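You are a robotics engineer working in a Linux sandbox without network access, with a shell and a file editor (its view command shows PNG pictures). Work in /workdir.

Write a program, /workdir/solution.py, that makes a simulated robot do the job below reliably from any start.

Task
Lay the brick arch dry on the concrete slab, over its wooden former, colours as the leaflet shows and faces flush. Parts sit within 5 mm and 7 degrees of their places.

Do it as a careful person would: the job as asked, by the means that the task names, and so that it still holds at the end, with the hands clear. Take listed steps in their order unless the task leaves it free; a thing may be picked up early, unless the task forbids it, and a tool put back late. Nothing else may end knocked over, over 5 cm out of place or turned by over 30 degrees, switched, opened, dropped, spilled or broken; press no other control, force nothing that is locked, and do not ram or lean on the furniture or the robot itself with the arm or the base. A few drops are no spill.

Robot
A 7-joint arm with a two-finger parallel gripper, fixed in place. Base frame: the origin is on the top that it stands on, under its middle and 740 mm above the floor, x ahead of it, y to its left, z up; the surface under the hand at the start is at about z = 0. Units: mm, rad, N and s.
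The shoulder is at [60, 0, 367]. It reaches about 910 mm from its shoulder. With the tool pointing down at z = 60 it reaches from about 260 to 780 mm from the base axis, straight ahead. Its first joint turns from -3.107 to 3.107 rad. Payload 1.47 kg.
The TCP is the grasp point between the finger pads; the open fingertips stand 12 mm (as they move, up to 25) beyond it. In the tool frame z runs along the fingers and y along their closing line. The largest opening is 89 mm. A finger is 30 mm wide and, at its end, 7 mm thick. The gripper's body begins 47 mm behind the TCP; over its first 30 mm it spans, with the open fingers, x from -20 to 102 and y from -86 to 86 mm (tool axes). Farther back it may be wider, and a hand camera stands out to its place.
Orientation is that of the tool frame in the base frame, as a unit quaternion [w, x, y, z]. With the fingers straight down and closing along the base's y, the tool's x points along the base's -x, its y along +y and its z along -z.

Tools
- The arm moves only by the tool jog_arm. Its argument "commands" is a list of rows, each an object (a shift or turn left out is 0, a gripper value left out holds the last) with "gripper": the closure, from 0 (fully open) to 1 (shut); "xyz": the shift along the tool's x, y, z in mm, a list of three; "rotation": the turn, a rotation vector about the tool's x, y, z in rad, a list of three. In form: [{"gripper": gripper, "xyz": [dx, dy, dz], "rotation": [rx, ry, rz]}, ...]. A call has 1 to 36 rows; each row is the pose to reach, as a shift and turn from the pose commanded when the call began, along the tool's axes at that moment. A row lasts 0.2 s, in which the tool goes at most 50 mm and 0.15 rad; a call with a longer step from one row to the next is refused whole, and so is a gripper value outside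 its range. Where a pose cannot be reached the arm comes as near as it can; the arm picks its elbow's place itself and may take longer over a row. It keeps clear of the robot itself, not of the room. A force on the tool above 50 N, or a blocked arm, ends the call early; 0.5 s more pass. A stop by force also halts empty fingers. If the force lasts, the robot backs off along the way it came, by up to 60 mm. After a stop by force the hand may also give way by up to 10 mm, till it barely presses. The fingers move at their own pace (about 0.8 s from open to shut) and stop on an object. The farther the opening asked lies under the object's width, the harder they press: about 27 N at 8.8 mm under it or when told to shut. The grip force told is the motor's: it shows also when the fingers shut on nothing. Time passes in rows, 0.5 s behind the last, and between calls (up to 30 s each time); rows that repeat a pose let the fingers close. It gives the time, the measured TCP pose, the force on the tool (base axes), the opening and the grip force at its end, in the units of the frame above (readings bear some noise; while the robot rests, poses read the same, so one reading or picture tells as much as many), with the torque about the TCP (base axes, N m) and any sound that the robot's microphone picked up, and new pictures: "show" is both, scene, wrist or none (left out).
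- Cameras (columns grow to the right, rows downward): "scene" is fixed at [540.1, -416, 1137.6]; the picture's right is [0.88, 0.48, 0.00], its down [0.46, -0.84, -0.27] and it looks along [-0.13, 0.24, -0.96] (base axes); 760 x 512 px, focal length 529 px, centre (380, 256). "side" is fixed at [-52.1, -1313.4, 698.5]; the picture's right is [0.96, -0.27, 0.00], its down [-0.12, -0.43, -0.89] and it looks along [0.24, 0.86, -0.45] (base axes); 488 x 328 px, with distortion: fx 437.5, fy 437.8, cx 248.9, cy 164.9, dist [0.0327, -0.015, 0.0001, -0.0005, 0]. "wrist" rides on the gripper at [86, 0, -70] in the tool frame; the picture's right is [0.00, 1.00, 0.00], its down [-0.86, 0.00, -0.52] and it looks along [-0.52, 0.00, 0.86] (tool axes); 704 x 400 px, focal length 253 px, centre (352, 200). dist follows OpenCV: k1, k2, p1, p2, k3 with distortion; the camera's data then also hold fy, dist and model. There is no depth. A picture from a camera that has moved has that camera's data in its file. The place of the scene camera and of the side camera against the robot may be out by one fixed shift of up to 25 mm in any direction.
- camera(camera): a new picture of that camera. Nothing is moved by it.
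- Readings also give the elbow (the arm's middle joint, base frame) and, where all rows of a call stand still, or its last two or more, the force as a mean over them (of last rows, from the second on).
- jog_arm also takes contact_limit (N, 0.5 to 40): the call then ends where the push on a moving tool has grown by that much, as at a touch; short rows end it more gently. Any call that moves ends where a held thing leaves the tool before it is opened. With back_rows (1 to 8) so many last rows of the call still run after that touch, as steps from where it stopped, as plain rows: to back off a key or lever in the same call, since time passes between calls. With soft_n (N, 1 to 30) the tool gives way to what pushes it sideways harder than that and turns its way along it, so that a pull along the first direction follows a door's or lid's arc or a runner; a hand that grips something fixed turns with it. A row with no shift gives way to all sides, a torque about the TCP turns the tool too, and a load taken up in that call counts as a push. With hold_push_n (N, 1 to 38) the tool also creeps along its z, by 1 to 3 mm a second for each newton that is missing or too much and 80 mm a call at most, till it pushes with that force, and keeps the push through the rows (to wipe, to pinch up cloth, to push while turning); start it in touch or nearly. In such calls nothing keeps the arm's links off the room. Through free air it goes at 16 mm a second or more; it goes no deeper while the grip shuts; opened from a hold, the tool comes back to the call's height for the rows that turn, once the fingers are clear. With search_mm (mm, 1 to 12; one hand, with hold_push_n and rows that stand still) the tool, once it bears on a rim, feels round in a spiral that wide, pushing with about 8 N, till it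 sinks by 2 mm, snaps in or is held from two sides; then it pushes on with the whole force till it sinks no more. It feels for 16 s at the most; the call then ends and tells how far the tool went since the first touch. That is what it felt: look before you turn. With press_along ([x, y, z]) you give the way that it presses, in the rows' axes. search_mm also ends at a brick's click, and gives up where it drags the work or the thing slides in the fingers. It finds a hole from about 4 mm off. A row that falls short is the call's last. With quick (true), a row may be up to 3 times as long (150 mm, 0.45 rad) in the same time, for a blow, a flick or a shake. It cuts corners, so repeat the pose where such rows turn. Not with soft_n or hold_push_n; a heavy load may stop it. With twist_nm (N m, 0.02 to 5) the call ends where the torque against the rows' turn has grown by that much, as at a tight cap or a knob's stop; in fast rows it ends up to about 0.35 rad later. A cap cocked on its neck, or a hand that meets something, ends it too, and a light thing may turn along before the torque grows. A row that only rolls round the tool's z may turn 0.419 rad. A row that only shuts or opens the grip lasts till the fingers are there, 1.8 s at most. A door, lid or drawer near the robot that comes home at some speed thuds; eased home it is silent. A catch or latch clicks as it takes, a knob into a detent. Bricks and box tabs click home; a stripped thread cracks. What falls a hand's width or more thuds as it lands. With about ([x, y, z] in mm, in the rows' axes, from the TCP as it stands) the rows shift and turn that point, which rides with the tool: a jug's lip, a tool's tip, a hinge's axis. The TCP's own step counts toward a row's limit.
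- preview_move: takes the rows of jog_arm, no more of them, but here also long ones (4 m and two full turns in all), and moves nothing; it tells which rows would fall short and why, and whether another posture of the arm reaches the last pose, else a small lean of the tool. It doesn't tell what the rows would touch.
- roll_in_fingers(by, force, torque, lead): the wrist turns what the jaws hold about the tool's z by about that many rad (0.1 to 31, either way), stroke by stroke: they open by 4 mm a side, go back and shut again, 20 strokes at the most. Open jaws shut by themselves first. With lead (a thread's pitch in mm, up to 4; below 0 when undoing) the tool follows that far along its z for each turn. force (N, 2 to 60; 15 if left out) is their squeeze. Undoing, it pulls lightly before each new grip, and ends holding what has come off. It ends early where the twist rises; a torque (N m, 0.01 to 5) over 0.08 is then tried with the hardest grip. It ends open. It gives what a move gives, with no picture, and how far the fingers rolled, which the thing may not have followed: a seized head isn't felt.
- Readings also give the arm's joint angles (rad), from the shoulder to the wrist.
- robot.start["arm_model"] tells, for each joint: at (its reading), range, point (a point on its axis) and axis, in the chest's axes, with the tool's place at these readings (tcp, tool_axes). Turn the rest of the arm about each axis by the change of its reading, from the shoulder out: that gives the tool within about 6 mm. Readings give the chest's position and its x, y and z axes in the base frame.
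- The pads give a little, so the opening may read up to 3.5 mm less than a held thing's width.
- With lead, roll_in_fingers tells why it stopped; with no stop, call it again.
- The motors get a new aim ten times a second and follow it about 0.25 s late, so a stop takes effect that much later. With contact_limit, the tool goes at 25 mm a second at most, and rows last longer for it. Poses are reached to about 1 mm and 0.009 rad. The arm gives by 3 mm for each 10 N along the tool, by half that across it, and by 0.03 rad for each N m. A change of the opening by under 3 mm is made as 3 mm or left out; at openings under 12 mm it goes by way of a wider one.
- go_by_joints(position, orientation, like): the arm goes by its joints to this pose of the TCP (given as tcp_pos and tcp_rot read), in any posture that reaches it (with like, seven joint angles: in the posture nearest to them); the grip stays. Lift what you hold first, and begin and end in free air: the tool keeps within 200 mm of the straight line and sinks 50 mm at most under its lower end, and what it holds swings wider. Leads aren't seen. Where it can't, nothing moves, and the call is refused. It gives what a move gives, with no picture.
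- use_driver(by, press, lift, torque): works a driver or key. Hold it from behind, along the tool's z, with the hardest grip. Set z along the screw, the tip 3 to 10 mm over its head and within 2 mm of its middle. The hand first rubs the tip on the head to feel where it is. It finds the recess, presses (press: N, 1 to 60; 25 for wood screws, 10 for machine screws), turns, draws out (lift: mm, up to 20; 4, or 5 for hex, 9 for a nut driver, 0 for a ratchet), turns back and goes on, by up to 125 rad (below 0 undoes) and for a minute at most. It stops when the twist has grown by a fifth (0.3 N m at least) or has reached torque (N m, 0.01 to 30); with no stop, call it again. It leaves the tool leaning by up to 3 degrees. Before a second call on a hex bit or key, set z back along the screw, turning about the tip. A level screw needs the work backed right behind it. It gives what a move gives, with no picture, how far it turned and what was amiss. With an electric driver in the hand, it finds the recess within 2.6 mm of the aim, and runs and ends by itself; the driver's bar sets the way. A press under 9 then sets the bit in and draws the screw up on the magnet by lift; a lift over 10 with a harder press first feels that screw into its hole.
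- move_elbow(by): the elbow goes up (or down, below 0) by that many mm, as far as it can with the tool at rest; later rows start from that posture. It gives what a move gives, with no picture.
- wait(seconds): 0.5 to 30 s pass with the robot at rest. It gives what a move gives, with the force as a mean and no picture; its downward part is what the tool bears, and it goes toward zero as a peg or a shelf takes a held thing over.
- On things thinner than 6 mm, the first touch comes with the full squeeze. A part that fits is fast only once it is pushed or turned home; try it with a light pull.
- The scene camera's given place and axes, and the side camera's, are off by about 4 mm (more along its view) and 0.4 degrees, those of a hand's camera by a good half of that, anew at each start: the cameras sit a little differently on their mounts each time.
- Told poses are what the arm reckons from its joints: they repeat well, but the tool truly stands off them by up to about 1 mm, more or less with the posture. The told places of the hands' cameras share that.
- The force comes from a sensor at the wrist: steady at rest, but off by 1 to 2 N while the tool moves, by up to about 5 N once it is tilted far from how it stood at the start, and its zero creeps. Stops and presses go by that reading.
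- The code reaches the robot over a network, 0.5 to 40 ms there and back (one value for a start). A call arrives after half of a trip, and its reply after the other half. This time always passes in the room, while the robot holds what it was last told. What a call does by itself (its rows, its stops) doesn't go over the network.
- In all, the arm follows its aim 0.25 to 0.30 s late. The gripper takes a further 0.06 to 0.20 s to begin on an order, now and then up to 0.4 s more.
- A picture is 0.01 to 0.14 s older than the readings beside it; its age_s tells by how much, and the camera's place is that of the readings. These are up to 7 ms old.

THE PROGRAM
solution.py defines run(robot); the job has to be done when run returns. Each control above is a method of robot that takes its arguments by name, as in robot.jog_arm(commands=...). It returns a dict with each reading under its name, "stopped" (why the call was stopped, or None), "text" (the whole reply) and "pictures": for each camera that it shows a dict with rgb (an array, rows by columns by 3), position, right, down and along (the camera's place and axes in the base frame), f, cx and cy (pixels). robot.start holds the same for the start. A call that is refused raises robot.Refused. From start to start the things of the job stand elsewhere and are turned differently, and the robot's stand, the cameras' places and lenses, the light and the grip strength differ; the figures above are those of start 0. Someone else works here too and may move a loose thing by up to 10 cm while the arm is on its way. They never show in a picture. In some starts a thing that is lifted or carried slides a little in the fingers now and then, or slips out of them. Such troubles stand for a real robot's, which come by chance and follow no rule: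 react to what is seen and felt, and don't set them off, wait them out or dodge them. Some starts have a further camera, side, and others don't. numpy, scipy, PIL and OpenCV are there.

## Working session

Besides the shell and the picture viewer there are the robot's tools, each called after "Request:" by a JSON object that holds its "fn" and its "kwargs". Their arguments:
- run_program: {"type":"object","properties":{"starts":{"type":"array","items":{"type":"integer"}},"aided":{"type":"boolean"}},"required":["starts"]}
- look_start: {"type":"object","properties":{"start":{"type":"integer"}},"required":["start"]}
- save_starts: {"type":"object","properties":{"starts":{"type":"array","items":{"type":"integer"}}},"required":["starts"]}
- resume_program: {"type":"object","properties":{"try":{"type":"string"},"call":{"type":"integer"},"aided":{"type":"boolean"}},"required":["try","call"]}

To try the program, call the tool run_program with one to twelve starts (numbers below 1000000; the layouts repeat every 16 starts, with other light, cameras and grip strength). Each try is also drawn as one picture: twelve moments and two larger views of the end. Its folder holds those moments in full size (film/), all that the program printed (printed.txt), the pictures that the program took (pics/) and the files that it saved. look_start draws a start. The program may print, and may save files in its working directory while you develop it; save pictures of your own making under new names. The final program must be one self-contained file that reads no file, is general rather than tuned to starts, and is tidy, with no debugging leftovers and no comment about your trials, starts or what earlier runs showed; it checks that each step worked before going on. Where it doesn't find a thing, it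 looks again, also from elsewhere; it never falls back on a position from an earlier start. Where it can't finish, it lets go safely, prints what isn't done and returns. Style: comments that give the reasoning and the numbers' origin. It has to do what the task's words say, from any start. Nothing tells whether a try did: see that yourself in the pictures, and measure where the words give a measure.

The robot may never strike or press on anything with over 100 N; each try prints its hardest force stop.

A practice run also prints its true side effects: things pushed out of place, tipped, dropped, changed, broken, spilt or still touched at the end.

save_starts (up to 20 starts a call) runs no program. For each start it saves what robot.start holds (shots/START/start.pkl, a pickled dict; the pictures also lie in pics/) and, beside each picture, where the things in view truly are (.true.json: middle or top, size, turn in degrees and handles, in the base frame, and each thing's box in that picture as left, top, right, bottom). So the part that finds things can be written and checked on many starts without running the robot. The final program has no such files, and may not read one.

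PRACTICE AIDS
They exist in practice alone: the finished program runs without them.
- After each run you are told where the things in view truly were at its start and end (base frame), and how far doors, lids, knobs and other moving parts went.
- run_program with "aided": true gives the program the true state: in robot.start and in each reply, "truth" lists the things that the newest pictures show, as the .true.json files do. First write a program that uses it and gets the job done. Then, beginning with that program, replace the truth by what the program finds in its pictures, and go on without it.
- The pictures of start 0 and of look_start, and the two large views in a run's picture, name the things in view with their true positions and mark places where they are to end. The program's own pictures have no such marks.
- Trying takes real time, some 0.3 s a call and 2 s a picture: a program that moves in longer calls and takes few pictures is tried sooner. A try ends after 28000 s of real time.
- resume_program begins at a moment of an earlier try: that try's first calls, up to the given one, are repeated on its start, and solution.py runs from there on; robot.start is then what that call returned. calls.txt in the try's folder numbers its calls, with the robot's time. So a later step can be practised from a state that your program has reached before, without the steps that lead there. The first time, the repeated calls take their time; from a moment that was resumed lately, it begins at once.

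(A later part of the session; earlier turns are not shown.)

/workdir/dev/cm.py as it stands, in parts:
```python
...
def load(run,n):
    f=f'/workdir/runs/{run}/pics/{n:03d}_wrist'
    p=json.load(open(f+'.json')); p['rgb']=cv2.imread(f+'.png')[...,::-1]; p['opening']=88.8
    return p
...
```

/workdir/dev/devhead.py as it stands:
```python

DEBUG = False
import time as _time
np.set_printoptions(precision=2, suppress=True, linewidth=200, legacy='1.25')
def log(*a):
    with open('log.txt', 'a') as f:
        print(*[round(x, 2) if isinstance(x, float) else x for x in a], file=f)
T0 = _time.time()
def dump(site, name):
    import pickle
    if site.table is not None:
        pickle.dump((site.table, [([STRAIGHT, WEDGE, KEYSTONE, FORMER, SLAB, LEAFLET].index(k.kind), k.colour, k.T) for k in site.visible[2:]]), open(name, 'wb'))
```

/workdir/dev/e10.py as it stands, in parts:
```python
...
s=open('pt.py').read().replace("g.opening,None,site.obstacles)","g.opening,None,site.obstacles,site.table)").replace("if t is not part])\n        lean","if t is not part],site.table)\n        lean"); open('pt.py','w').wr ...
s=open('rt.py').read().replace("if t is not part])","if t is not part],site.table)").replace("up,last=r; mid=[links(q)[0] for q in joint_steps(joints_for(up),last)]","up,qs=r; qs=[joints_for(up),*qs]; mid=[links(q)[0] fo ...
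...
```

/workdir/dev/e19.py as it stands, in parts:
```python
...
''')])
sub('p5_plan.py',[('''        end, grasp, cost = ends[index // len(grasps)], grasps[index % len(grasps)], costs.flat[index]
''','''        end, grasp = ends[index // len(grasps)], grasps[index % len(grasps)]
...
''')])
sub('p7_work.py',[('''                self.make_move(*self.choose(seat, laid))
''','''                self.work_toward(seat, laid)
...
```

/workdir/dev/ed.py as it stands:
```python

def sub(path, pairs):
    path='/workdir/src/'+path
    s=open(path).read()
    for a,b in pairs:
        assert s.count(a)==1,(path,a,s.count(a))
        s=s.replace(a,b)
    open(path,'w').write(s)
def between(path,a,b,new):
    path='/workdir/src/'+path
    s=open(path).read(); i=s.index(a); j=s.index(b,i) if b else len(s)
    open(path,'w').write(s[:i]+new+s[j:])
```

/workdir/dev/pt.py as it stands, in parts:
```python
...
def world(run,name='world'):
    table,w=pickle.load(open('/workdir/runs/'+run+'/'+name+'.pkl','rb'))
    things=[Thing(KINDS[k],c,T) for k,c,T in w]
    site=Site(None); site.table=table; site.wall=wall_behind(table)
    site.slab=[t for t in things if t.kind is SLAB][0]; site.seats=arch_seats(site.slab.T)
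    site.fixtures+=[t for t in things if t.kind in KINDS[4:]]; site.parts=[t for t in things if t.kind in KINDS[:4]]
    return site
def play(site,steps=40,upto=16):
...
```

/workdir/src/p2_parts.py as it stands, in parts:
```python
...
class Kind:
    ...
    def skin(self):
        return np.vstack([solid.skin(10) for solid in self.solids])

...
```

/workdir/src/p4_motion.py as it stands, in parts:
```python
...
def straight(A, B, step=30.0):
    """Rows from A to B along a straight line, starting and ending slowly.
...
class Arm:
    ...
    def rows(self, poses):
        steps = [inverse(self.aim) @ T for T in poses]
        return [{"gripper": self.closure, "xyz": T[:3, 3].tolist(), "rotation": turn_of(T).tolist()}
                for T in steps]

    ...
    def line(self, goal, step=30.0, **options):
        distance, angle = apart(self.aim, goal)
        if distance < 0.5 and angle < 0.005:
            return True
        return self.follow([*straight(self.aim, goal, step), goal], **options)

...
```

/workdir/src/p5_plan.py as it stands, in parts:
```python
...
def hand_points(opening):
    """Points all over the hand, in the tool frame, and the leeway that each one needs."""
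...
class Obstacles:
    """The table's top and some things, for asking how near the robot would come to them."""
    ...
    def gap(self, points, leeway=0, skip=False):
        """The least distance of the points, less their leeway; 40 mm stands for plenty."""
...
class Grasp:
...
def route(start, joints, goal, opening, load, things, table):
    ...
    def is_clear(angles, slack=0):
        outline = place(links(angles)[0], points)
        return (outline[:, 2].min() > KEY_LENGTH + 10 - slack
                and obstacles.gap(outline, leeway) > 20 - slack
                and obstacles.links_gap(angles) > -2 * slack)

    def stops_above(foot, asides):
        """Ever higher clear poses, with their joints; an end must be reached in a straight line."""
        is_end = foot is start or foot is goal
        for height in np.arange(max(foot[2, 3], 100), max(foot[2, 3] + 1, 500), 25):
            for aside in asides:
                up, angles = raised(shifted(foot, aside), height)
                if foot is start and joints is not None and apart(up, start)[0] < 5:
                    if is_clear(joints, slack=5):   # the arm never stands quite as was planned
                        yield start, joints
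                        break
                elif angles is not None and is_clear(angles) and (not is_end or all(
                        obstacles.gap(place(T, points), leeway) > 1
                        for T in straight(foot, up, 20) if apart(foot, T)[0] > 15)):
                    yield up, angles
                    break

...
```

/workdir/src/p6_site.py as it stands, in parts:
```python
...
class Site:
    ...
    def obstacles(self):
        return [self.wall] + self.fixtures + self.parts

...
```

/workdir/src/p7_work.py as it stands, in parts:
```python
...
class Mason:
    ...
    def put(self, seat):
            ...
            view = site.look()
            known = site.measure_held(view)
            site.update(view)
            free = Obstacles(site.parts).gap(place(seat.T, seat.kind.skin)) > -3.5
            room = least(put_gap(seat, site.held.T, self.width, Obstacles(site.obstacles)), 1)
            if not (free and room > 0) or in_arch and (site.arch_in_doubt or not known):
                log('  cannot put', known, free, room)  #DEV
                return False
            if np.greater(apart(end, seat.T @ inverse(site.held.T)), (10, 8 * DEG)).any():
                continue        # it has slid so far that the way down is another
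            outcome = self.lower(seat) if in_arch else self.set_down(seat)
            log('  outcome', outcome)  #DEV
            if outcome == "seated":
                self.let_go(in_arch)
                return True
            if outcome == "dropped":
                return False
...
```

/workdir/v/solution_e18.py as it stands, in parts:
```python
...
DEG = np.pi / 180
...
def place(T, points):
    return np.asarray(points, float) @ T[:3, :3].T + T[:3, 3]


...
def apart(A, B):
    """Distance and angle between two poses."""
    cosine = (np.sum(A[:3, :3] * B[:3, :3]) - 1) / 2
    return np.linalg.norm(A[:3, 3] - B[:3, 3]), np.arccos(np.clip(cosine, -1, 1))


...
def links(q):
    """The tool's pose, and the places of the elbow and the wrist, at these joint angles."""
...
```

View /workdir/v/a.png

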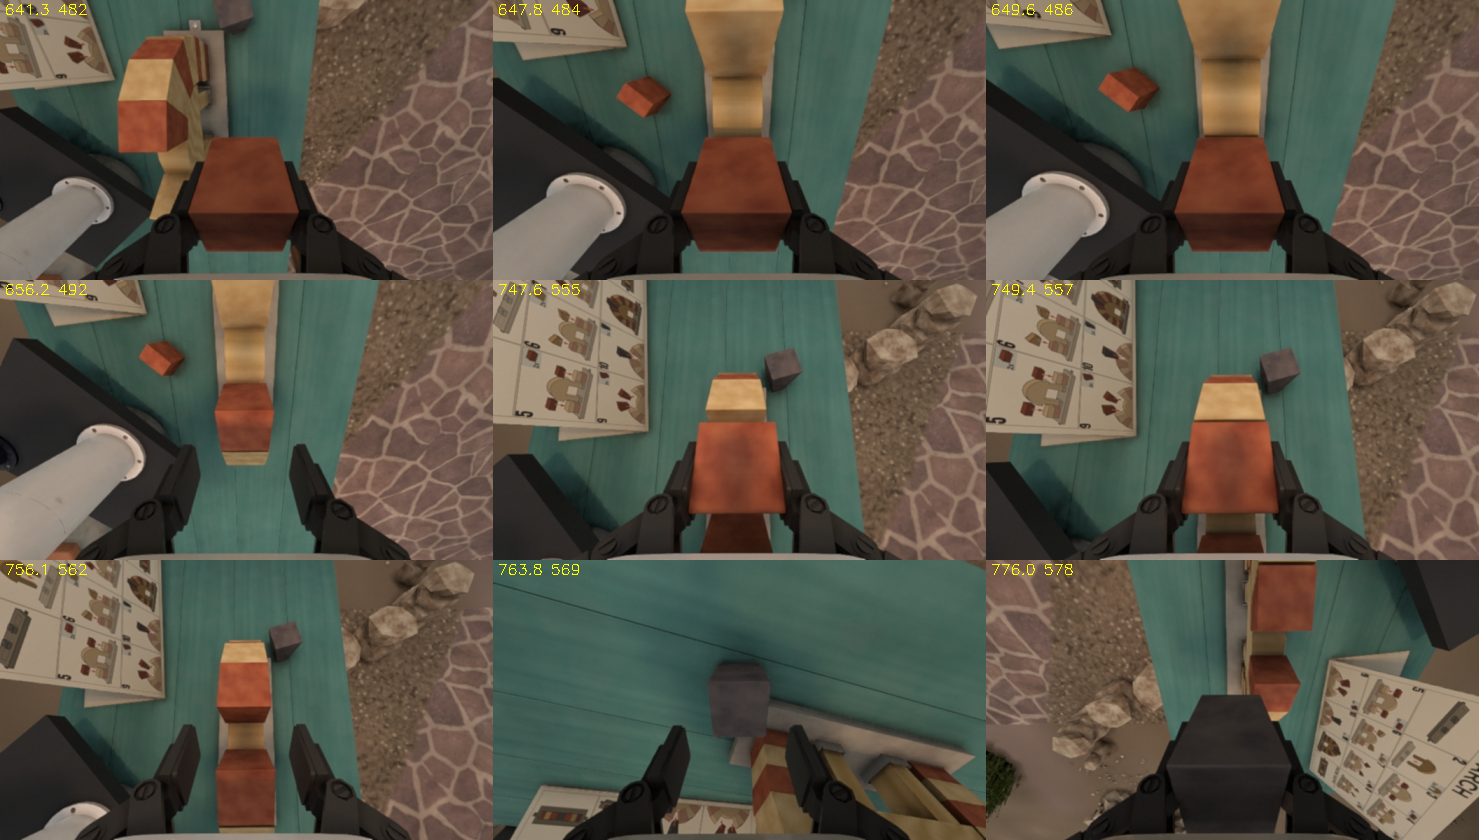

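```bash
cd /workdir/dev; cat pt.py; cat fz.py; cat ../build.sh; ls
```

```text
# offline planner test on a try's world.pkl:  pt.py '<run glob>'
import sys,glob,os,time,pickle
sys.path.insert(0,'/workdir'); import solution; from solution import *
solution.log=lambda *a:None
KINDS=[STRAIGHT,WEDGE,KEYSTONE,FORMER,SLAB,LEAFLET]
def world(run,name='world'):
    table,w=pickle.load(open('/workdir/runs/'+run+'/'+name+'.pkl','rb'))
    things=[Thing(KINDS[k],c,T) for k,c,T in w]
    site=Site(None); site.table=table; site.wall=wall_behind(table)
    site.slab=[t for t in things if t.kind is SLAB][0]; site.seats=arch_seats(site.slab.T)
    site.fixtures+=[t for t in things if t.kind in KINDS[4:]]; site.parts=[t for t in things if t.kind in KINDS[:4]]
    return site
def play(site,steps=40,upto=16):
    m=Mason(None,site); out=[]; at=hand_down([450,0,370],0)
    for _ in range(steps):
        laid=m.laid()
        if all(laid[:upto]): break
        t0=time.time(); k=laid.index(None)
        try: part,(c,g,end)=m.choose(site.seats[k],laid)
        except Trouble as e: out.append(f'TROUBLE {k} {e} {time.time()-t0:.0f}s'); break
        tool=g.on(part)
        there=route(at,None,tool@pose(-Z*HOVER),g.opening,None,site.obstacles,site.table)
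        back=route(shifted(tool,way_off(part)[-1]),None,offered(end)@g.T,g.width,part.at(inverse(g.T)),[t for t in site.obstacles if t is not part],site.table)
        lean=lambda T: round(np.degrees(np.arccos(-(T@g.T)[2,2]*.99999)))
        out.append(f'{k}{"" if site.on_slab(end) else " ASIDE"+str(part.centre.round().astype(int))}:{c:.1f}{" SKEW%.0f"%(g.skew/DEG) if g.skew else ""}'+(f' w{g.width:.0f} {lean(part.T)}/{lean(end.T)}' if c>1.3 else '')+(f' {time.time()-t0:.0f}s' if time.time()-t0>5 else '')+('' if there and back else f' NOROUTE{bool(there)}{bool(back)}'))
        if not(there and back): m.barred.append(tool); continue
        m.barred.clear(); part.T=end.T if site.on_slab(end) else part.at(end.T).settled().T; at=end.T@g.T@pose(-Z*HOVER)
    else: out.append('TROUBLE endless')
    return out
def draw(site,extra=(),sc=.45):
    im=np.full((int(1700*sc),int(1300*sc),3),255,np.uint8)
    px=lambda p:np.c_[(p[:,0]+350)*sc,(950-p[:,1])*sc].astype(np.int32)
    cv2.polylines(im,[px(site.table)],True,(120,120,0))
    for t in [*site.fixtures,*site.parts,*extra]:
        for s in t.kind.body:
            c={GREY:(90,90,90),BEIGE:(60,170,210),RED:(0,0,220)}[t.colour]
            cv2.polylines(im,[cv2.convexHull(px(place(t.T,s.corners)))],True,(0,200,0) if any(t is e for e in extra) else c)
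    return im
if __name__=='__main__':
    for run in [os.path.dirname(p)[14:] for a in sys.argv[1:] for p in sorted(glob.glob('/workdir/runs/'+a+'/world.pkl'))]:
        t0=time.time(); print(run,' | '.join(play(world(run))),round(time.time()-t0),flush=True)
# fz.py mode seed n: planner fuzz. mode move: a part shifted by <=100 mm; drop: any stance near its path
from pt import *
RUNS=['012_start%d'%k for k in range(6)]+['013_start%d'%k for k in range(6,16)]
def case(mode,seed):
    rng=np.random.default_rng(seed); s=world(RUNS[seed%16]); k=int(rng.integers(16)); free=list(s.parts)
    rng.shuffle(free)
    for seat in s.seats[:k]:
        p=min((p for p in free if seat.suits(p)),key=lambda p:np.linalg.norm(p.centre-seat.centre)+rng.uniform(0,200)); p.T=seat.T; free.remove(p)
    cand=[p for p in free if s.seats[k].suits(p)]; p=cand[0]
    for o in cand[1:]: s.parts.remove(o)
    o=Obstacles([t for t in s.obstacles if t is not p],table=False)
    for _ in range(500):
        if mode=='move':
            a=rng.uniform(0,7); xy=p.centre[:2]+rng.uniform(30,100)*np.array([np.cos(a),np.sin(a)]); T=pose([*xy,0],Z*rng.uniform(-.6,.6))@shifted(p.settled().T if p.kind is not FORMER or p.T[2,2]>.9 else pose([*p.centre[:2],0],Z*rng.uniform(0,7))@FORMER.stances[1],-p.centre*[1,1,0])
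        else:
            xy=(p.centre+(s.seats[k].centre-p.centre)*rng.uniform(0,1))[:2]+rng.normal(0,50,2); st=p.kind.stances
            T=pose([*xy,0],Z*rng.uniform(0,7))@st[rng.integers(len(st))]
        pts=place(T,p.kind.skin)
        if o.gap(pts)>3 and inside_table(s.table,pts).min()>5 and np.linalg.norm(xy)<870 and STAND.distance(place(T,p.kind.centre)*[1,1,0]+80*Z)>0: break
    p.T=T
    return s,k,p
if __name__=='__main__':
    mode=sys.argv[1]; bad=0; n=int(sys.argv[3])
    for seed in range(int(sys.argv[2]),int(sys.argv[2])+n):
        s,k,p=case(mode,seed); d=f'{p} {p.centre.round()} up{p.T[2,:3].round(1)}'; t0=time.time(); out=play(s,9,k+1)
        if 'TROUBLE' in out[-1] or time.time()-t0>60: bad+='TROUBLE' in out[-1]; print(seed,d,len(out),out[-1][:60],round(time.time()-t0),flush=True)
    print(mode,'bad',bad,'of',n)
#!/bin/bash
# build.sh [final] [extra files]: concatenates the parts into solution.py
cd /workdir
if [ "$1" = final ]; then cat src/p*.py | grep -v '#DEV' > solution.py
else cat src/p0_head.py dev/devhead.py $(ls src/p*.py | tail -n +2) "$@" > solution.py; fi
python3 -m py_compile solution.py && wc -l solution.py
carry.py
cm.py
col.py
devhead.py
drops.py
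e1.py
e10.py
e11.py
e12.py
e13.py
e14.py
e15.py
e16.py
e17.py
e18.py
e19.py
e2.py
e3.py
e4.py
e5.py
e6.py
e7.py
e8.py
e9.py
ed.py
exp1.py
fz.py
hand.py
hue.py
hue2.py
hue3.py
hue4.py
hue5.py
inject.py
it.py
it2.py
kin0.py
m1.py
m2.py
m3.py
meas.py
mkheld.py
mont.py
ov.py
pics.py
pt.py
rt.py
summ.py
survey_run.py
t.py
t1.py
t10.py
t11.py
t12.py
t13.py
t14.py
t14b.py
t2.py
t3.py
t4.py
t5.py
t6.py
t7.py
t8.py
t9.py
th.py
th2.py
vt.py
vt2.py
w7.py
why.py
x.npy
```

```bash
cd /workdir/dev; cat > t15.py <<'EOF'
# dense clearance of the straight ends of each planned route, over the 16 layouts
from pt import *
import pt
RUNS=['012_start%d'%k for k in range(6)]+['013_start%d'%k for k in range(6,16)]
orig=solution.route; rows=[]
def spy(start,joints,goal,opening,load,things,table):
    t0=time.time(); way=orig(start,joints,goal,opening,load,things,table); dt=time.time()-t0
    if way:
        ob=Obstacles(things); pts,lee=hand_points(2*round(opening/2))
        if load: c=place(load.T,np.vstack([s.skin(3) for s in load.kind.solids])); pts=np.vstack([pts,c]); lee=np.r_[lee,np.zeros(len(c))]
        for name,foot,up in (('start',start,way[0]),('goal',goal,links(way[1][-1])[0])):
            g=[ob.gap(place(T,pts),lee) for T in [foot,*straight(foot,up,2)]]
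            if min(g)<min(g[0]-1.5,6): print('   ',name,load and str(load),foot[:3,3].round(),(up-foot)[:3,3].round(),'foot %.1f min %.1f'%(g[0],min(g)))
    rows.append(dt)
    return way
pt.route=spy
for run in RUNS[int(sys.argv[1])::2]:
    t0=time.time(); out=play(world(run)); print(run,len(out),[o for o in out if 'NOROUTE' in o or 'TROUBLE' in o],'route max %.1fs'%max(rows),flush=True); rows.clear()
EOF
export OMP_NUM_THREADS=1; (python3 t15.py 0 > ../v/a0.txt &  python3 t15.py 1 > ../v/a1.txt; wait); cat ../v/a0.txt ../v/a1.txt
```

```text
    goal red straight brick [ 274. -159.   83.] [ 72. -54. 117.] foot 24.0 min 1.9
    goal beige straight brick [ 271. -162.  111.] [ 71. -55. 100.] foot 7.5 min 4.9
    goal red wedge brick [344. -88. 268.] [115. -36.  75.] foot 18.8 min -0.4
    goal grey keystone [364. -69. 284.] [ 59. -13. 125.] foot 5.4 min 2.5
012_start0 16 [] route max 0.3s
012_start2 17 [] route max 0.3s
    goal beige straight brick [343. -89. 109.] [115. -36. 275.] foot 7.5 min 1.7
    goal red straight brick [347. -85. 145.] [ 86. -26. 100.] foot 8.6 min 0.8
012_start4 18 [] route max 0.2s
013_start6 16 [] route max 0.2s
013_start8 19 [] route max 0.2s
    goal red straight brick [ 268. -163.   83.] [ 71. -56. 117.] foot 24.0 min 3.2
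    goal beige straight brick [ 270. -161.  110.] [ 72. -55. 100.] foot 7.5 min 4.9
    goal grey keystone [364. -67. 284.] [ 59. -13. 125.] foot 5.4 min 2.5
013_start10 17 [] route max 0.2s
013_start12 17 [] route max 0.3s
013_start14 18 [] route max 0.2s
012_start1 16 [] route max 0.2s
    start wooden former [ 161. -196.  206.] [  69. -133.   50.] foot 21.8 min 5.0
    goal beige straight brick [341. -89. 109.] [114. -36. 275.] foot 7.5 min 1.8
012_start3 18 [] route max 0.2s
    goal red straight brick [ 274. -158.   82.] [ 72. -54. 118.] foot 24.0 min 1.9
    goal beige straight brick [ 271. -161.  110.] [ 72. -55. 100.] foot 7.5 min 4.8
    goal red wedge brick [344. -88. 267.] [115. -35.  75.] foot 18.8 min -0.6
    goal grey keystone [364. -68. 284.] [ 59. -13. 125.] foot 5.4 min 2.4
012_start5 18 [] route max 0.3s
013_start7 20 [] route max 0.3s
013_start9 16 [] route max 0.2s
013_start11 17 [] route max 0.1s
    goal None [ 230. -105.  114.] [153. -94. 300.] foot 8.6 min 0.1
    start beige wedge brick [ 213. -113.   87.] [ 145. -107.  363.] foot 13.2 min -0.7
    goal beige straight brick [341. -90. 111.] [ 57. -18. 125.] foot 7.5 min 0.9
013_start13 18 [] route max 0.2s
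    goal red straight brick [ 268. -164.   83.] [ 71. -56. 117.] foot 24.0 min 3.1
    goal beige straight brick [ 276. -157.  115.] [ 73. -53. 100.] foot 7.5 min 4.3
    goal grey keystone [364. -68. 284.] [ 59. -13. 125.] foot 5.4 min 2.5
013_start15 17 [] route max 0.3s
```

```bash
cd /workdir/dev; cat > e20.py <<'EOF'
from ed import *
sub('p5_plan.py',[
('''    def stops_above(foot, asides):
        """Ever higher clear poses, with their joints; an end must be reached in a straight line."""
''','''    def is_open(foot, up):
        """Whether a straight line keeps 7 mm from all things, or about as much as its foot does."""
        needed = np.clip(obstacles.gap(place(foot, points), leeway) - 1, 1, 7)
        return all(obstacles.gap(place(T, points), leeway) > needed
                   for T in straight(foot, up, 6) if apart(foot, T)[0] > 15)

    def stops_above(foot, asides):
        """Ever higher clear poses, with their joints; an end must be reached in a straight line."""
'''),
('''                elif angles is not None and is_clear(angles) and (not is_end or all(
                        obstacles.gap(place(T, points), leeway) > 1
                        for T in straight(foot, up, 20) if apart(foot, T)[0] > 15)):
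''','''                elif angles is not None and is_clear(angles) and (not is_end or is_open(foot, up)):
''')])
sub('p7_work.py',[("(10, 8 * DEG)).any():","(6, 5 * DEG)).any():")])
EOF
python3 e20.py; cd ..; ./build.sh; cd dev; export OMP_NUM_THREADS=1; (python3 t15.py 0 > ../v/a0.txt &  python3 t15.py 1 > ../v/a1.txt; wait); cat ../v/a0.txt ../v/a1.txt
```

```text
2214 solution.py
012_start0 16 [] route max 0.3s
012_start2 17 [] route max 0.3s
012_start4 18 [] route max 0.3s
013_start6 16 [] route max 0.2s
013_start8 19 [] route max 0.2s
013_start10 17 [] route max 0.2s
013_start12 17 [] route max 0.2s
013_start14 18 [] route max 0.2s
012_start1 16 [] route max 0.2s
012_start3 18 [] route max 0.3s
012_start5 18 [] route max 0.3s
013_start7 20 [] route max 0.3s
013_start9 16 [] route max 0.3s
013_start11 17 [] route max 0.2s
013_start13 18 [] route max 0.3s
013_start15 17 [] route max 0.3s
```

```bash
cd /workdir; grep -n "is_open" solution.py; cd dev; export OMP_NUM_THREADS=1; (timeout 500 python3 fz.py move 0 64 > ../v/a0.txt &  timeout 500 python3 fz.py drop 0 48 > ../v/a1.txt; wait); cat ../v/a0.txt ../v/a1.txt
```

```text
1397:    def is_open(foot, up):
1413:                elif angles is not None and is_clear(angles) and (not is_end or is_open(foot, up)):
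move bad 0 of 64
drop bad 0 of 48
```

```bash
cd /workdir; grep -n "NO ROUTE\|blocked\|no way\|MISHAP\|cannot put\|slid$" runs/019_*/log.txt runs/017_*/log.txt runs/015_*/log.txt | grep -v start613 | cut -c1-150
```

```text
runs/019_start611/log.txt:362:  outcome slid
runs/019_start612/log.txt:162:  NO ROUTE [342.42 -88.67 111.03]
runs/019_start612/log.txt:257:  outcome blocked
runs/019_start612/log.txt:307:  cannot put True True -inf
runs/019_start612/log.txt:485:  outcome slid
runs/019_start612/log.txt:494:  outcome slid
runs/019_start612/log.txt:587:  outcome slid
runs/019_start614/log.txt:116:  outcome slid
runs/019_start616/log.txt:131:  MISHAP None
runs/019_start619/log.txt:579:  outcome slid
runs/019_start620/log.txt:85:  outcome blocked
runs/019_start621/log.txt:453:  outcome slid
runs/019_start621/log.txt:457:  cannot put True True -inf
runs/019_start622/log.txt:518:  outcome slid
runs/017_start403/log.txt:341:  NO ROUTE [512.21  82.12 210.61]
runs/017_start403/log.txt:482:  outcome slid
runs/017_start404/log.txt:77:  outcome blocked
runs/017_start404/log.txt:109:  outcome blocked
runs/017_start404/log.txt:139:  outcome blocked
runs/017_start404/log.txt:169:  outcome blocked
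runs/017_start404/log.txt:199:  outcome blocked
runs/017_start404/log.txt:229:  outcome blocked
runs/017_start404/log.txt:233:  NO ROUTE [  23.48 -415.68  184.02]
runs/017_start405/log.txt:307:  outcome slid
runs/017_start405/log.txt:537:  outcome slid
runs/017_start407/log.txt:379:  outcome slid
runs/017_start407/log.txt:567:  outcome slid
runs/017_start411/log.txt:89:  outcome slid
runs/017_start411/log.txt:301:  outcome slid
runs/017_start413/log.txt:99:  MISHAP stopped in row 4: the force on the tool changed by as much as was asked; the commanded pose now lies on the row'
runs/017_start413/log.txt:260:  cannot put False True 12.58
runs/017_start413/log.txt:266:  cannot put False True 12.76
runs/017_start413/log.txt:270:  cannot put False True 12.76
runs/017_start413/log.txt:274:  cannot put False True 12.76
runs/017_start413/log.txt:278:  cannot put False True 12.76
runs/017_start413/log.txt:282:  cannot put False True 12.76
runs/017_start413/log.txt:286:  cannot put False True 12.76
runs/017_start413/log.txt:290:  cannot put False True 12.76
runs/017_start413/log.txt:294:  cannot put False True 12.76
runs/017_start413/log.txt:298:  cannot put False True 12.76
runs/017_start413/log.txt:302:  cannot put False True 12.76
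runs/017_start413/log.txt:306:  cannot put False True 12.76
runs/017_start413/log.txt:310:  cannot put False True 12.76
runs/017_start413/log.txt:314:  cannot put False True 12.76
runs/017_start413/log.txt:318:  cannot put False True 12.76
runs/017_start413/log.txt:322:  cannot put False True 12.76
runs/017_start413/log.txt:326:  cannot put False True 12.76
runs/017_start413/log.txt:330:  cannot put False True 12.76
runs/017_start413/log.txt:334:  cannot put False True 12.76
runs/017_start413/log.txt:338:  cannot put False True 12.76
runs/017_start413/log.txt:342:  cannot put False True 12.76
runs/017_start413/log.txt:346:  cannot put False True 12.76
runs/017_start413/log.txt:350:  cannot put False True 12.76
runs/017_start413/log.txt:354:  cannot put False True 12.76
runs/017_start413/log.txt:358:  cannot put False True 12.76
runs/017_start413/log.txt:362:  cannot put False True 12.76
runs/017_start413/log.txt:366:  cannot put False True 12.76
runs/017_start413/log.txt:370:  cannot put False True 12.76
runs/017_start413/log.txt:374:  cannot put False True 12.76
runs/017_start413/log.txt:378:  cannot put False True 12.76
runs/017_start413/log.txt:382:  cannot put False True 12.76
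runs/017_start413/log.txt:386:  cannot put False True 12.76
runs/017_start413/log.txt:390:  cannot put False True 12.76
runs/017_start413/log.txt:394:  cannot put False True 12.76
runs/017_start413/log.txt:398:  cannot put False True 12.76
runs/017_start413/log.txt:402:  cannot put False True 12.76
runs/017_start413/log.txt:406:  cannot put False True 12.76
runs/017_start413/log.txt:410:  cannot put False True 12.76
runs/017_start413/log.txt:414:  cannot put False True 12.76
runs/017_start413/log.txt:418:  cannot put False True 12.76
runs/017_start413/log.txt:422:  cannot put False True 12.76
runs/017_start413/log.txt:426:  cannot put False True 12.76
runs/017_start413/log.txt:430:  cannot put False True 12.76
runs/017_start413/log.txt:434:  cannot put False True 12.76
runs/017_start413/log.txt:438:  cannot put False True 12.76
runs/017_start413/log.txt:442:  cannot put False True 12.76
runs/017_start413/log.txt:446:  cannot put False True 12.76
runs/017_start413/log.txt:450:  cannot put False True 12.76
runs/017_start413/log.txt:454:  cannot put False True 12.76
runs/017_start413/log.txt:458:  cannot put False True 12.76
runs/017_start413/log.txt:462:  cannot put False True 12.76
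runs/017_start413/log.txt:466:  cannot put False True 12.76
runs/017_start413/log.txt:470:  cannot put False True 12.76
runs/017_start413/log.txt:474:  cannot put False True 12.76
runs/017_start413/log.txt:478:  cannot put False True 12.76
runs/017_start413/log.txt:482:  cannot put False True 12.76
runs/017_start413/log.txt:486:  cannot put False True 12.76
runs/017_start413/log.txt:490:  cannot put False True 12.76
runs/017_start413/log.txt:494:  cannot put False True 12.76
runs/017_start413/log.txt:498:  cannot put False True 12.76
runs/017_start413/log.txt:502:  cannot put False True 12.76
runs/017_start413/log.txt:506:  cannot put False True 12.76
runs/017_start413/log.txt:510:  cannot put False True 12.76
runs/017_start413/log.txt:514:  cannot put False True 12.76
runs/017_start413/log.txt:518:  cannot put False True 12.76
runs/017_start413/log.txt:522:  cannot put False True 12.76
runs/017_start413/log.txt:526:  cannot put False True 12.76
runs/017_start413/log.txt:530:  cannot put False True 12.76
runs/017_start413/log.txt:534:  cannot put False True 12.76
runs/017_start413/log.txt:538:  cannot put False True 12.76
runs/017_start413/log.txt:542:  cannot put False True 12.76
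runs/017_start413/log.txt:546:  cannot put False True 12.76
runs/017_start413/log.txt:550:  cannot put False True 12.76
runs/017_start413/log.txt:554:  cannot put False True 12.76
runs/017_start413/log.txt:558:  cannot put False True 12.76
runs/017_start413/log.txt:562:  cannot put False True 12.76
runs/017_start413/log.txt:566:  cannot put False True 12.76
runs/017_start413/log.txt:570:  cannot put False True 12.76
runs/017_start413/log.txt:574:  cannot put False True 12.76
runs/017_start413/log.txt:578:  cannot put False True 12.76
runs/017_start413/log.txt:582:  cannot put False True 12.76
runs/017_start413/log.txt:586:  cannot put False True 12.76
runs/017_start413/log.txt:590:  cannot put False True 12.76
runs/017_start413/log.txt:594:  cannot put False True 12.76
runs/017_start413/log.txt:598:  cannot put False True 12.76
runs/017_start413/log.txt:602:  cannot put False True 12.76
runs/017_start413/log.txt:606:  cannot put False True 12.76
runs/017_start413/log.txt:610:  cannot put False True 12.76
runs/017_start413/log.txt:614:  cannot put False True 12.76
runs/017_start413/log.txt:618:  cannot put False True 12.76
runs/017_start413/log.txt:622:  cannot put False True 12.76
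runs/017_start413/log.txt:626:  cannot put False True 12.76
runs/017_start413/log.txt:630:  cannot put False True 12.76
runs/017_start413/log.txt:634:  cannot put False True 12.76
runs/017_start413/log.txt:638:  cannot put False True 12.76
runs/017_start413/log.txt:642:  cannot put False True 12.76
runs/017_start413/log.txt:646:  cannot put False True 12.76
runs/017_start413/log.txt:650:  cannot put False True 12.76
runs/017_start413/log.txt:654:  cannot put False True 12.76
runs/017_start413/log.txt:658:  cannot put False True 12.76
runs/017_start413/log.txt:662:  cannot put False True 12.76
runs/017_start413/log.txt:666:  cannot put False True 12.76
runs/017_start413/log.txt:670:  cannot put False True 12.76
runs/017_start413/log.txt:674:  cannot put False True 12.76
runs/017_start413/log.txt:678:  cannot put False True 12.76
runs/017_start414/log.txt:459:  outcome slid
runs/017_start414/log.txt:487:  outcome blocked
runs/017_start414/log.txt:627:  outcome slid
runs/017_start415/log.txt:75:  MISHAP None
runs/015_start200/log.txt:259:  MISHAP None
runs/015_start200/log.txt:399:  outcome slid
runs/015_start200/log.txt:406:  outcome slid
runs/015_start200/log.txt:471:  outcome slid
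runs/015_start201/log.txt:211:  outcome slid
runs/015_start202/log.txt:74:  outcome blocked
runs/015_start207/log.txt:109:  MISHAP None
runs/015_start207/log.txt:142:  outcome slid
runs/015_start208/log.txt:233:  MISHAP None
runs/015_start209/log.txt:311:  outcome blocked
runs/015_start209/log.txt:382:  NO ROUTE [305.8  221.24 213.6 ]
runs/015_start209/log.txt:486:  outcome blocked
runs/015_start209/log.txt:627:  outcome slid
runs/015_start210/log.txt:74:  outcome blocked
runs/015_start210/log.txt:269:  MISHAP None
runs/015_start210/log.txt:539:  outcome blocked
runs/015_start210/log.txt:550:  outcome slid
runs/015_start210/log.txt:558:  outcome slid
runs/015_start210/log.txt:565:  outcome slid
runs/015_start210/log.txt:573:  outcome slid
runs/015_start211/log.txt:519:  NO ROUTE [454.12  22.48 263.09]
runs/015_start211/log.txt:634:  NO ROUTE [429.74  -2.36 287.26]
```

```bash
cd /workdir; sed -n '152,172p;238,262p;296,310p' runs/019_start612/log.txt | cut -c1-230; echo; sed -n '122,136p' runs/019_start616/log.txt | cut -c1-230
```

```text
    jog 223.5 1 [533.6 101.3 161.7] err [ 0.05 -0.1  -0.16] 1.49 F [-0.5  0.1 -0.4] w 68.3 elb 1 
    jog 224.7 3 [532.9 101.1 211.7] err [-0.68 -0.25 -0.08] 0.75 F [-0.5  0.1 -0.5] w 68.3 elb 2 
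    jog swing 226.4 [323.8  75.8 209.2] err [-0.27 -0.23  0.02] 5.84 jerr 0.01 w 68.3 
    jog 227.9 5 [323.5  76.1 109.2] err [-0.45  0.12  0.02] 0.6 F [-0.1 -0.2 -0.4] w 68.3 elb 1 
  refit beige straight brick [312.27  63.69  14.85] moved [ 0.17 -0.67 -0.17] 0.1 match 0.96 True
    jog 229.0 2 [322.3  73.7  94.1] err [ 0.02  0.19 -0.13] 1.73 F [-0.3  0.1 -0.3] w 68.3 elb 0 
    jog 232.3 5 [313.6  65.4  30.6] err [-0.6  -0.19  0.38] 1.73 F [-0.2  0.  -0.2] w 68.3 elb 13 
    jog 233.4 1 [313.6  65.4  30.6] err [-0.3  -0.09  0.19] 2.35 F [ 0.   0.4 -0.2] w 50.0 elb 13 
    jog 235.4 7 [313.9  65.4  79.9] err [-0.3  -0.19 -0.32] 1.73 F [-0.6  0.1 -2.3] w 50.0 elb 0 
    jog 237.3 7 [313.9  65.3 225.2] err [-0.15 -0.19  0.2 ] 0.86 F [-0.4  0.  -0.5] w 35.6 elb 2 stopped in row 7: the held thing left the tool; the commanded pose is now the measured one
  NO ROUTE [342.42 -88.67 111.03]
    jog 238.0 1 [314.   65.3 225.2] err [0.1 0.  0. ] 0.0 F [-0.4  0.  -0.4] w 35.6 elb 2 
  DROPPED [312.7   63.6  209.44]
    jog 241.2 5 [313.8  65.6 285.5] err [-0.15  0.3   0.3 ] 0.0 F [-0.3  0.1 -0.3] w 35.6 elb 3 
    jog 242.5 1 [313.8  65.6 285.5] err [-0.07  0.15  0.15] 0.0 F [-0.3  0.1 -0.4] w 88.8 elb 3 
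    jog swing 244.7 [504.4  44.2 335.1] err [-0.05  0.73 -0.21] 1.09 jerr 0.03 w 88.8 
    jog swing 246.4 [604.9 -27.9 335.6] err [-0.76 -0.04 -0.24] 4.5 jerr 0.05 w 88.8 
    jog swing 248.8 [508.3   4.7 372.1] err [ 0.87 -0.46 -0.16] 3.5 jerr 0.03 w 88.8 
    jog swing 250.4 [401.   38.7 335.3] err [0.28 0.19 0.41] 2.19 jerr 0.01 w 88.8 
    jog swing 252.6 [479.5 -33.1 356.1] err [-0.24  0.55 -0.25] 5.65 jerr 0.0 w 88.8 
    jog swing 254.0 [ 557.2 -118.1  335.2] err [-0.58  0.62 -0.64] 3.96 jerr 0.02 w 88.8 
  outcome seated
    jog 335.9 1 [ 507.1 -158.8   27.4] err [ 0.1 -0.1  0.1] 0.0 F [0.1 0.1 0. ] w 82.4 elb 3 
    jog 338.0 8 [ 508.2 -159.1  107.2] err [-0.32  0.55 -0.13] 0.0 F [ 0.2  0.1 -0.2] w 82.4 elb 2 
  refit beige straight brick [ 506.96 -158.48   15.15] moved [ 0.28  0.11 -0.89] 0.2 match 0.97 True
  LAID []
MOVE 4 beige straight brick [ 506.96 -158.48   15.15] -> [349.88 -80.77  66.57] cost 0.81 w 50.0 lean 10 10 real 9481.45
    jog 340.1 1 [ 508.2 -159.2  106.9] err [-0.16  0.18 -0.37] 0.0 F [ 0.3  0.1 -0.3] w 68.3 elb 2 
    jog 341.0 2 [ 508.  -159.1  132.6] err [-0.28  0.19  0.52] 0.0 F [ 0.   0.4 -0.4] w 68.3 elb 3 
    jog swing 343.2 [ 512.8 -143.   134.1] err [ 0.07 -0.1  -0.21] 2.26 jerr 0.01 w 68.3 
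    jog 344.1 2 [ 512.2 -143.1  109.9] err [-0.46 -0.2   0.6 ] 2.14 F [-0.2  0.2 -0.5] w 68.3 elb 1 
  refit beige straight brick [ 507.15 -158.64   14.99] moved [ 0.18 -0.15 -0.16] 0.17 match 0.96 True
    jog 345.2 2 [ 512.1 -145.3   94.2] err [ 0.17  0.05 -0.14] 3.2 F [-0.2  0.2 -0.4] w 68.3 elb 1 
    jog 348.5 5 [ 508.  -156.6   30.2] err [-0.08 -0.54 -0.15] 3.76 F [-0.1  0.3 -0.5] w 68.3 elb 10 
    jog 349.7 1 [ 508.  -156.5   30.2] err [-0.04 -0.17 -0.08] 1.8 F [-0.4  0.7  0.2] w 50.0 elb 10 
    jog 351.6 7 [ 508.2 -155.5   80.3] err [ 0.12  0.56 -0.05] 3.76 F [-0.4  0.1 -2.9] w 50.0 elb 3 
    jog 352.8 3 [ 508.1 -155.8  125.1] err [-0.04 -0.02  0.1 ] 5.53 F [-0.3  0.4 -2.5] w 50.0 elb 1 
    jog swing 357.2 [ 456.9 -124.5  385.8] err [ 0.26 -0.03  0.29] 3.65 jerr 0.02 w 50.0 
  held [ 3.62 -1.36  0.2 ] [ 0.16 -1.05 -0.17] match 0.62
    jog 367.8 17 [370.1 -95.5 178.4] err [ 26.24 -10.62  67.08] 3.65 F [-1.6 -2.  -1. ] w 50.0 elb 1 stopped in row 12: the force on the tool changed by as much as was asked; the commanded pose now lies on the row's line, as far a
  outcome blocked
    jog 369.9 6 [ 365.2 -101.   207.4] err [1.23 0.65 0.28] 2.83 F [ 0.5  0.2 -1.9] w 50.0 elb 2 
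    jog 373.1 5 [ 364.7 -100.7  267.6] err [0.11 0.63 0.34] 1.41 F [ 0.5  0.3 -1.9] w 50.0 elb 4 
  held [-2.92  1.51  6.22] [-0.15 -0.94  0.13] match 0.94
    jog 374.7 4 [ 421.9 -119.3  267.5] err [0.31 0.6  0.07] 0.71 F [ 0.6 -0.1 -1.8] w 50.0 elb 3 
    jog swing 376.9 [ 300.8 -335.   150.3] err [0.63 0.34 0.3 ] 3.97 jerr 0.01 w 50.0 
    jog swing 418.1 [  66.2 -445.3  134.4] err [-0.39 -0.23  0.1 ] 3.79 jerr 0.04 w 68.3 
    jog 419.0 2 [  66.7 -444.5  109.4] err [0.15 0.43 0.11] 3.62 F [0.3 0.4 0.2] w 68.3 elb 5 
  refit beige straight brick [  54.73 -433.08   15.11] moved [-0.18  0.22 -0.  ] 0.19 match 0.96 True
    jog 420.0 2 [  65.4 -443.2   94.3] err [ 0.67 -0.14 -0.16] 3.18 F [0.3 0.  0.1] w 68.3 elb 6 
    jog 423.4 5 [  56.4 -434.7   30.6] err [-0.27  0.31  0.13] 6.22 F [0.2 0.1 0.2] w 68.3 elb 13 
    jog 424.5 1 [  56.4 -434.5   30.6] err [-0.14  0.36  0.06] 3.11 F [-0.1 -0.1  0.3] w 50.0 elb 13 
    jog 426.5 7 [  57.1 -435.8   80.5] err [ 0.43 -0.79  0.03] 3.01 F [ 0.1  0.3 -1.9] w 50.0 elb 10 
    jog 427.7 3 [  56.4 -434.8  124.8] err [-0.49  0.61 -0.2 ] 1.5 F [ 0.2  0.1 -1.6] w 50.0 elb 7 
    jog swing 429.9 [ 302.9 -349.   150.5] err [0.45 0.89 0.49] 2.33 jerr 0.01 w 50.0 
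    jog swing 432.2 [ 456.6 -124.   386.3] err [-0.28  0.56  0.51] 3.05 jerr 0.01 w 50.0 
  held [-6.02 -0.13 24.08] [  0.04 -47.41  -0.06] match 0.66
  cannot put True True -inf
  held [ 4.01 -0.96 -2.84] [ 0.06 12.73 -0.02] match 0.68
    jog swing 434.8 [ 408.9 -265.9  270.8] err [-0.31 -0.23 -0.36] 1.43 jerr 0.01 w 50.0 
    jog swing 436.1 [ 287.2 -350.8  174.8] err [-0.49  0.12 -0.24] 7.06 jerr 0.19 w 50.0 

    jog 201.3 1 [303.3 356.3 133.8] err [-0.26 -0.21 -0.11] 0.13 F [ 0.2 -0.1 -0.5] w 68.4 elb 0 
    jog 202.7 4 [304.1 355.5 209.1] err [ 0.67 -0.91  0.24] 2.0 F [ 0.6 -0.4 -0.5] w 68.4 elb 1 
    jog swing 204.8 [465.9 209.  182.2] err [-0.91  1.03 -0.18] 2.98 jerr 0.01 w 68.4 
    jog 207.0 4 [467.4 207.3 107.6] err [ 0.66 -0.55  0.21] 3.14 F [ 0.3 -0.4 -0.7] w 68.4 elb 1 
  refit red straight brick [470.42 183.68  15.05] moved [-0.44  1.62 -0.11] 0.11 match 0.96 True
    jog 208.0 2 [467.1 204.2  93.3] err [-0.   -0.34  0.15] 3.71 F [ 0.5 -0.5 -0.6] w 68.4 elb 2 
    jog 211.4 5 [470.9 182.3  31.9] err [ 0.29 -0.18 -0.21] 3.71 F [ 0.3 -0.4 -0.8] w 68.4 elb 10 
    jog 212.6 1 [470.8 182.3  31.8] err [ 0.05 -0.09 -0.21] 1.85 F [ 0.3 -0.3 -0.9] w 35.7 elb 10 
    jog 213.7 1 [470.8 182.3  31.8] err [ 0.02 -0.05 -0.1 ] 1.37 F [ 0.4 -0.3 -0.7] w 68.4 elb 10 
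  MISHAP None
    jog 216.9 5 [470.9 182.   92.4] err [ 0.11 -0.32  0.55] 0.92 F [ 0.3 -0.8 -0.8] w 68.4 elb 2 
  gone red straight brick [470.42 183.68  15.05] [0.74 0.   0.   0.21]
found 16 missing
MOVE 2 red straight brick [ 450.22 -104.51   15.38] -> [304.43  89.16  38.43] cost 1.13 w 50.0 lean 20 20 real 9379.46
    jog 221.0 3 [470.8 182.4 125.1] err [-0.04  0.24  0.1 ] 2.12 F [ 0.4 -0.6 -0.7] w 68.4 elb 1 
```

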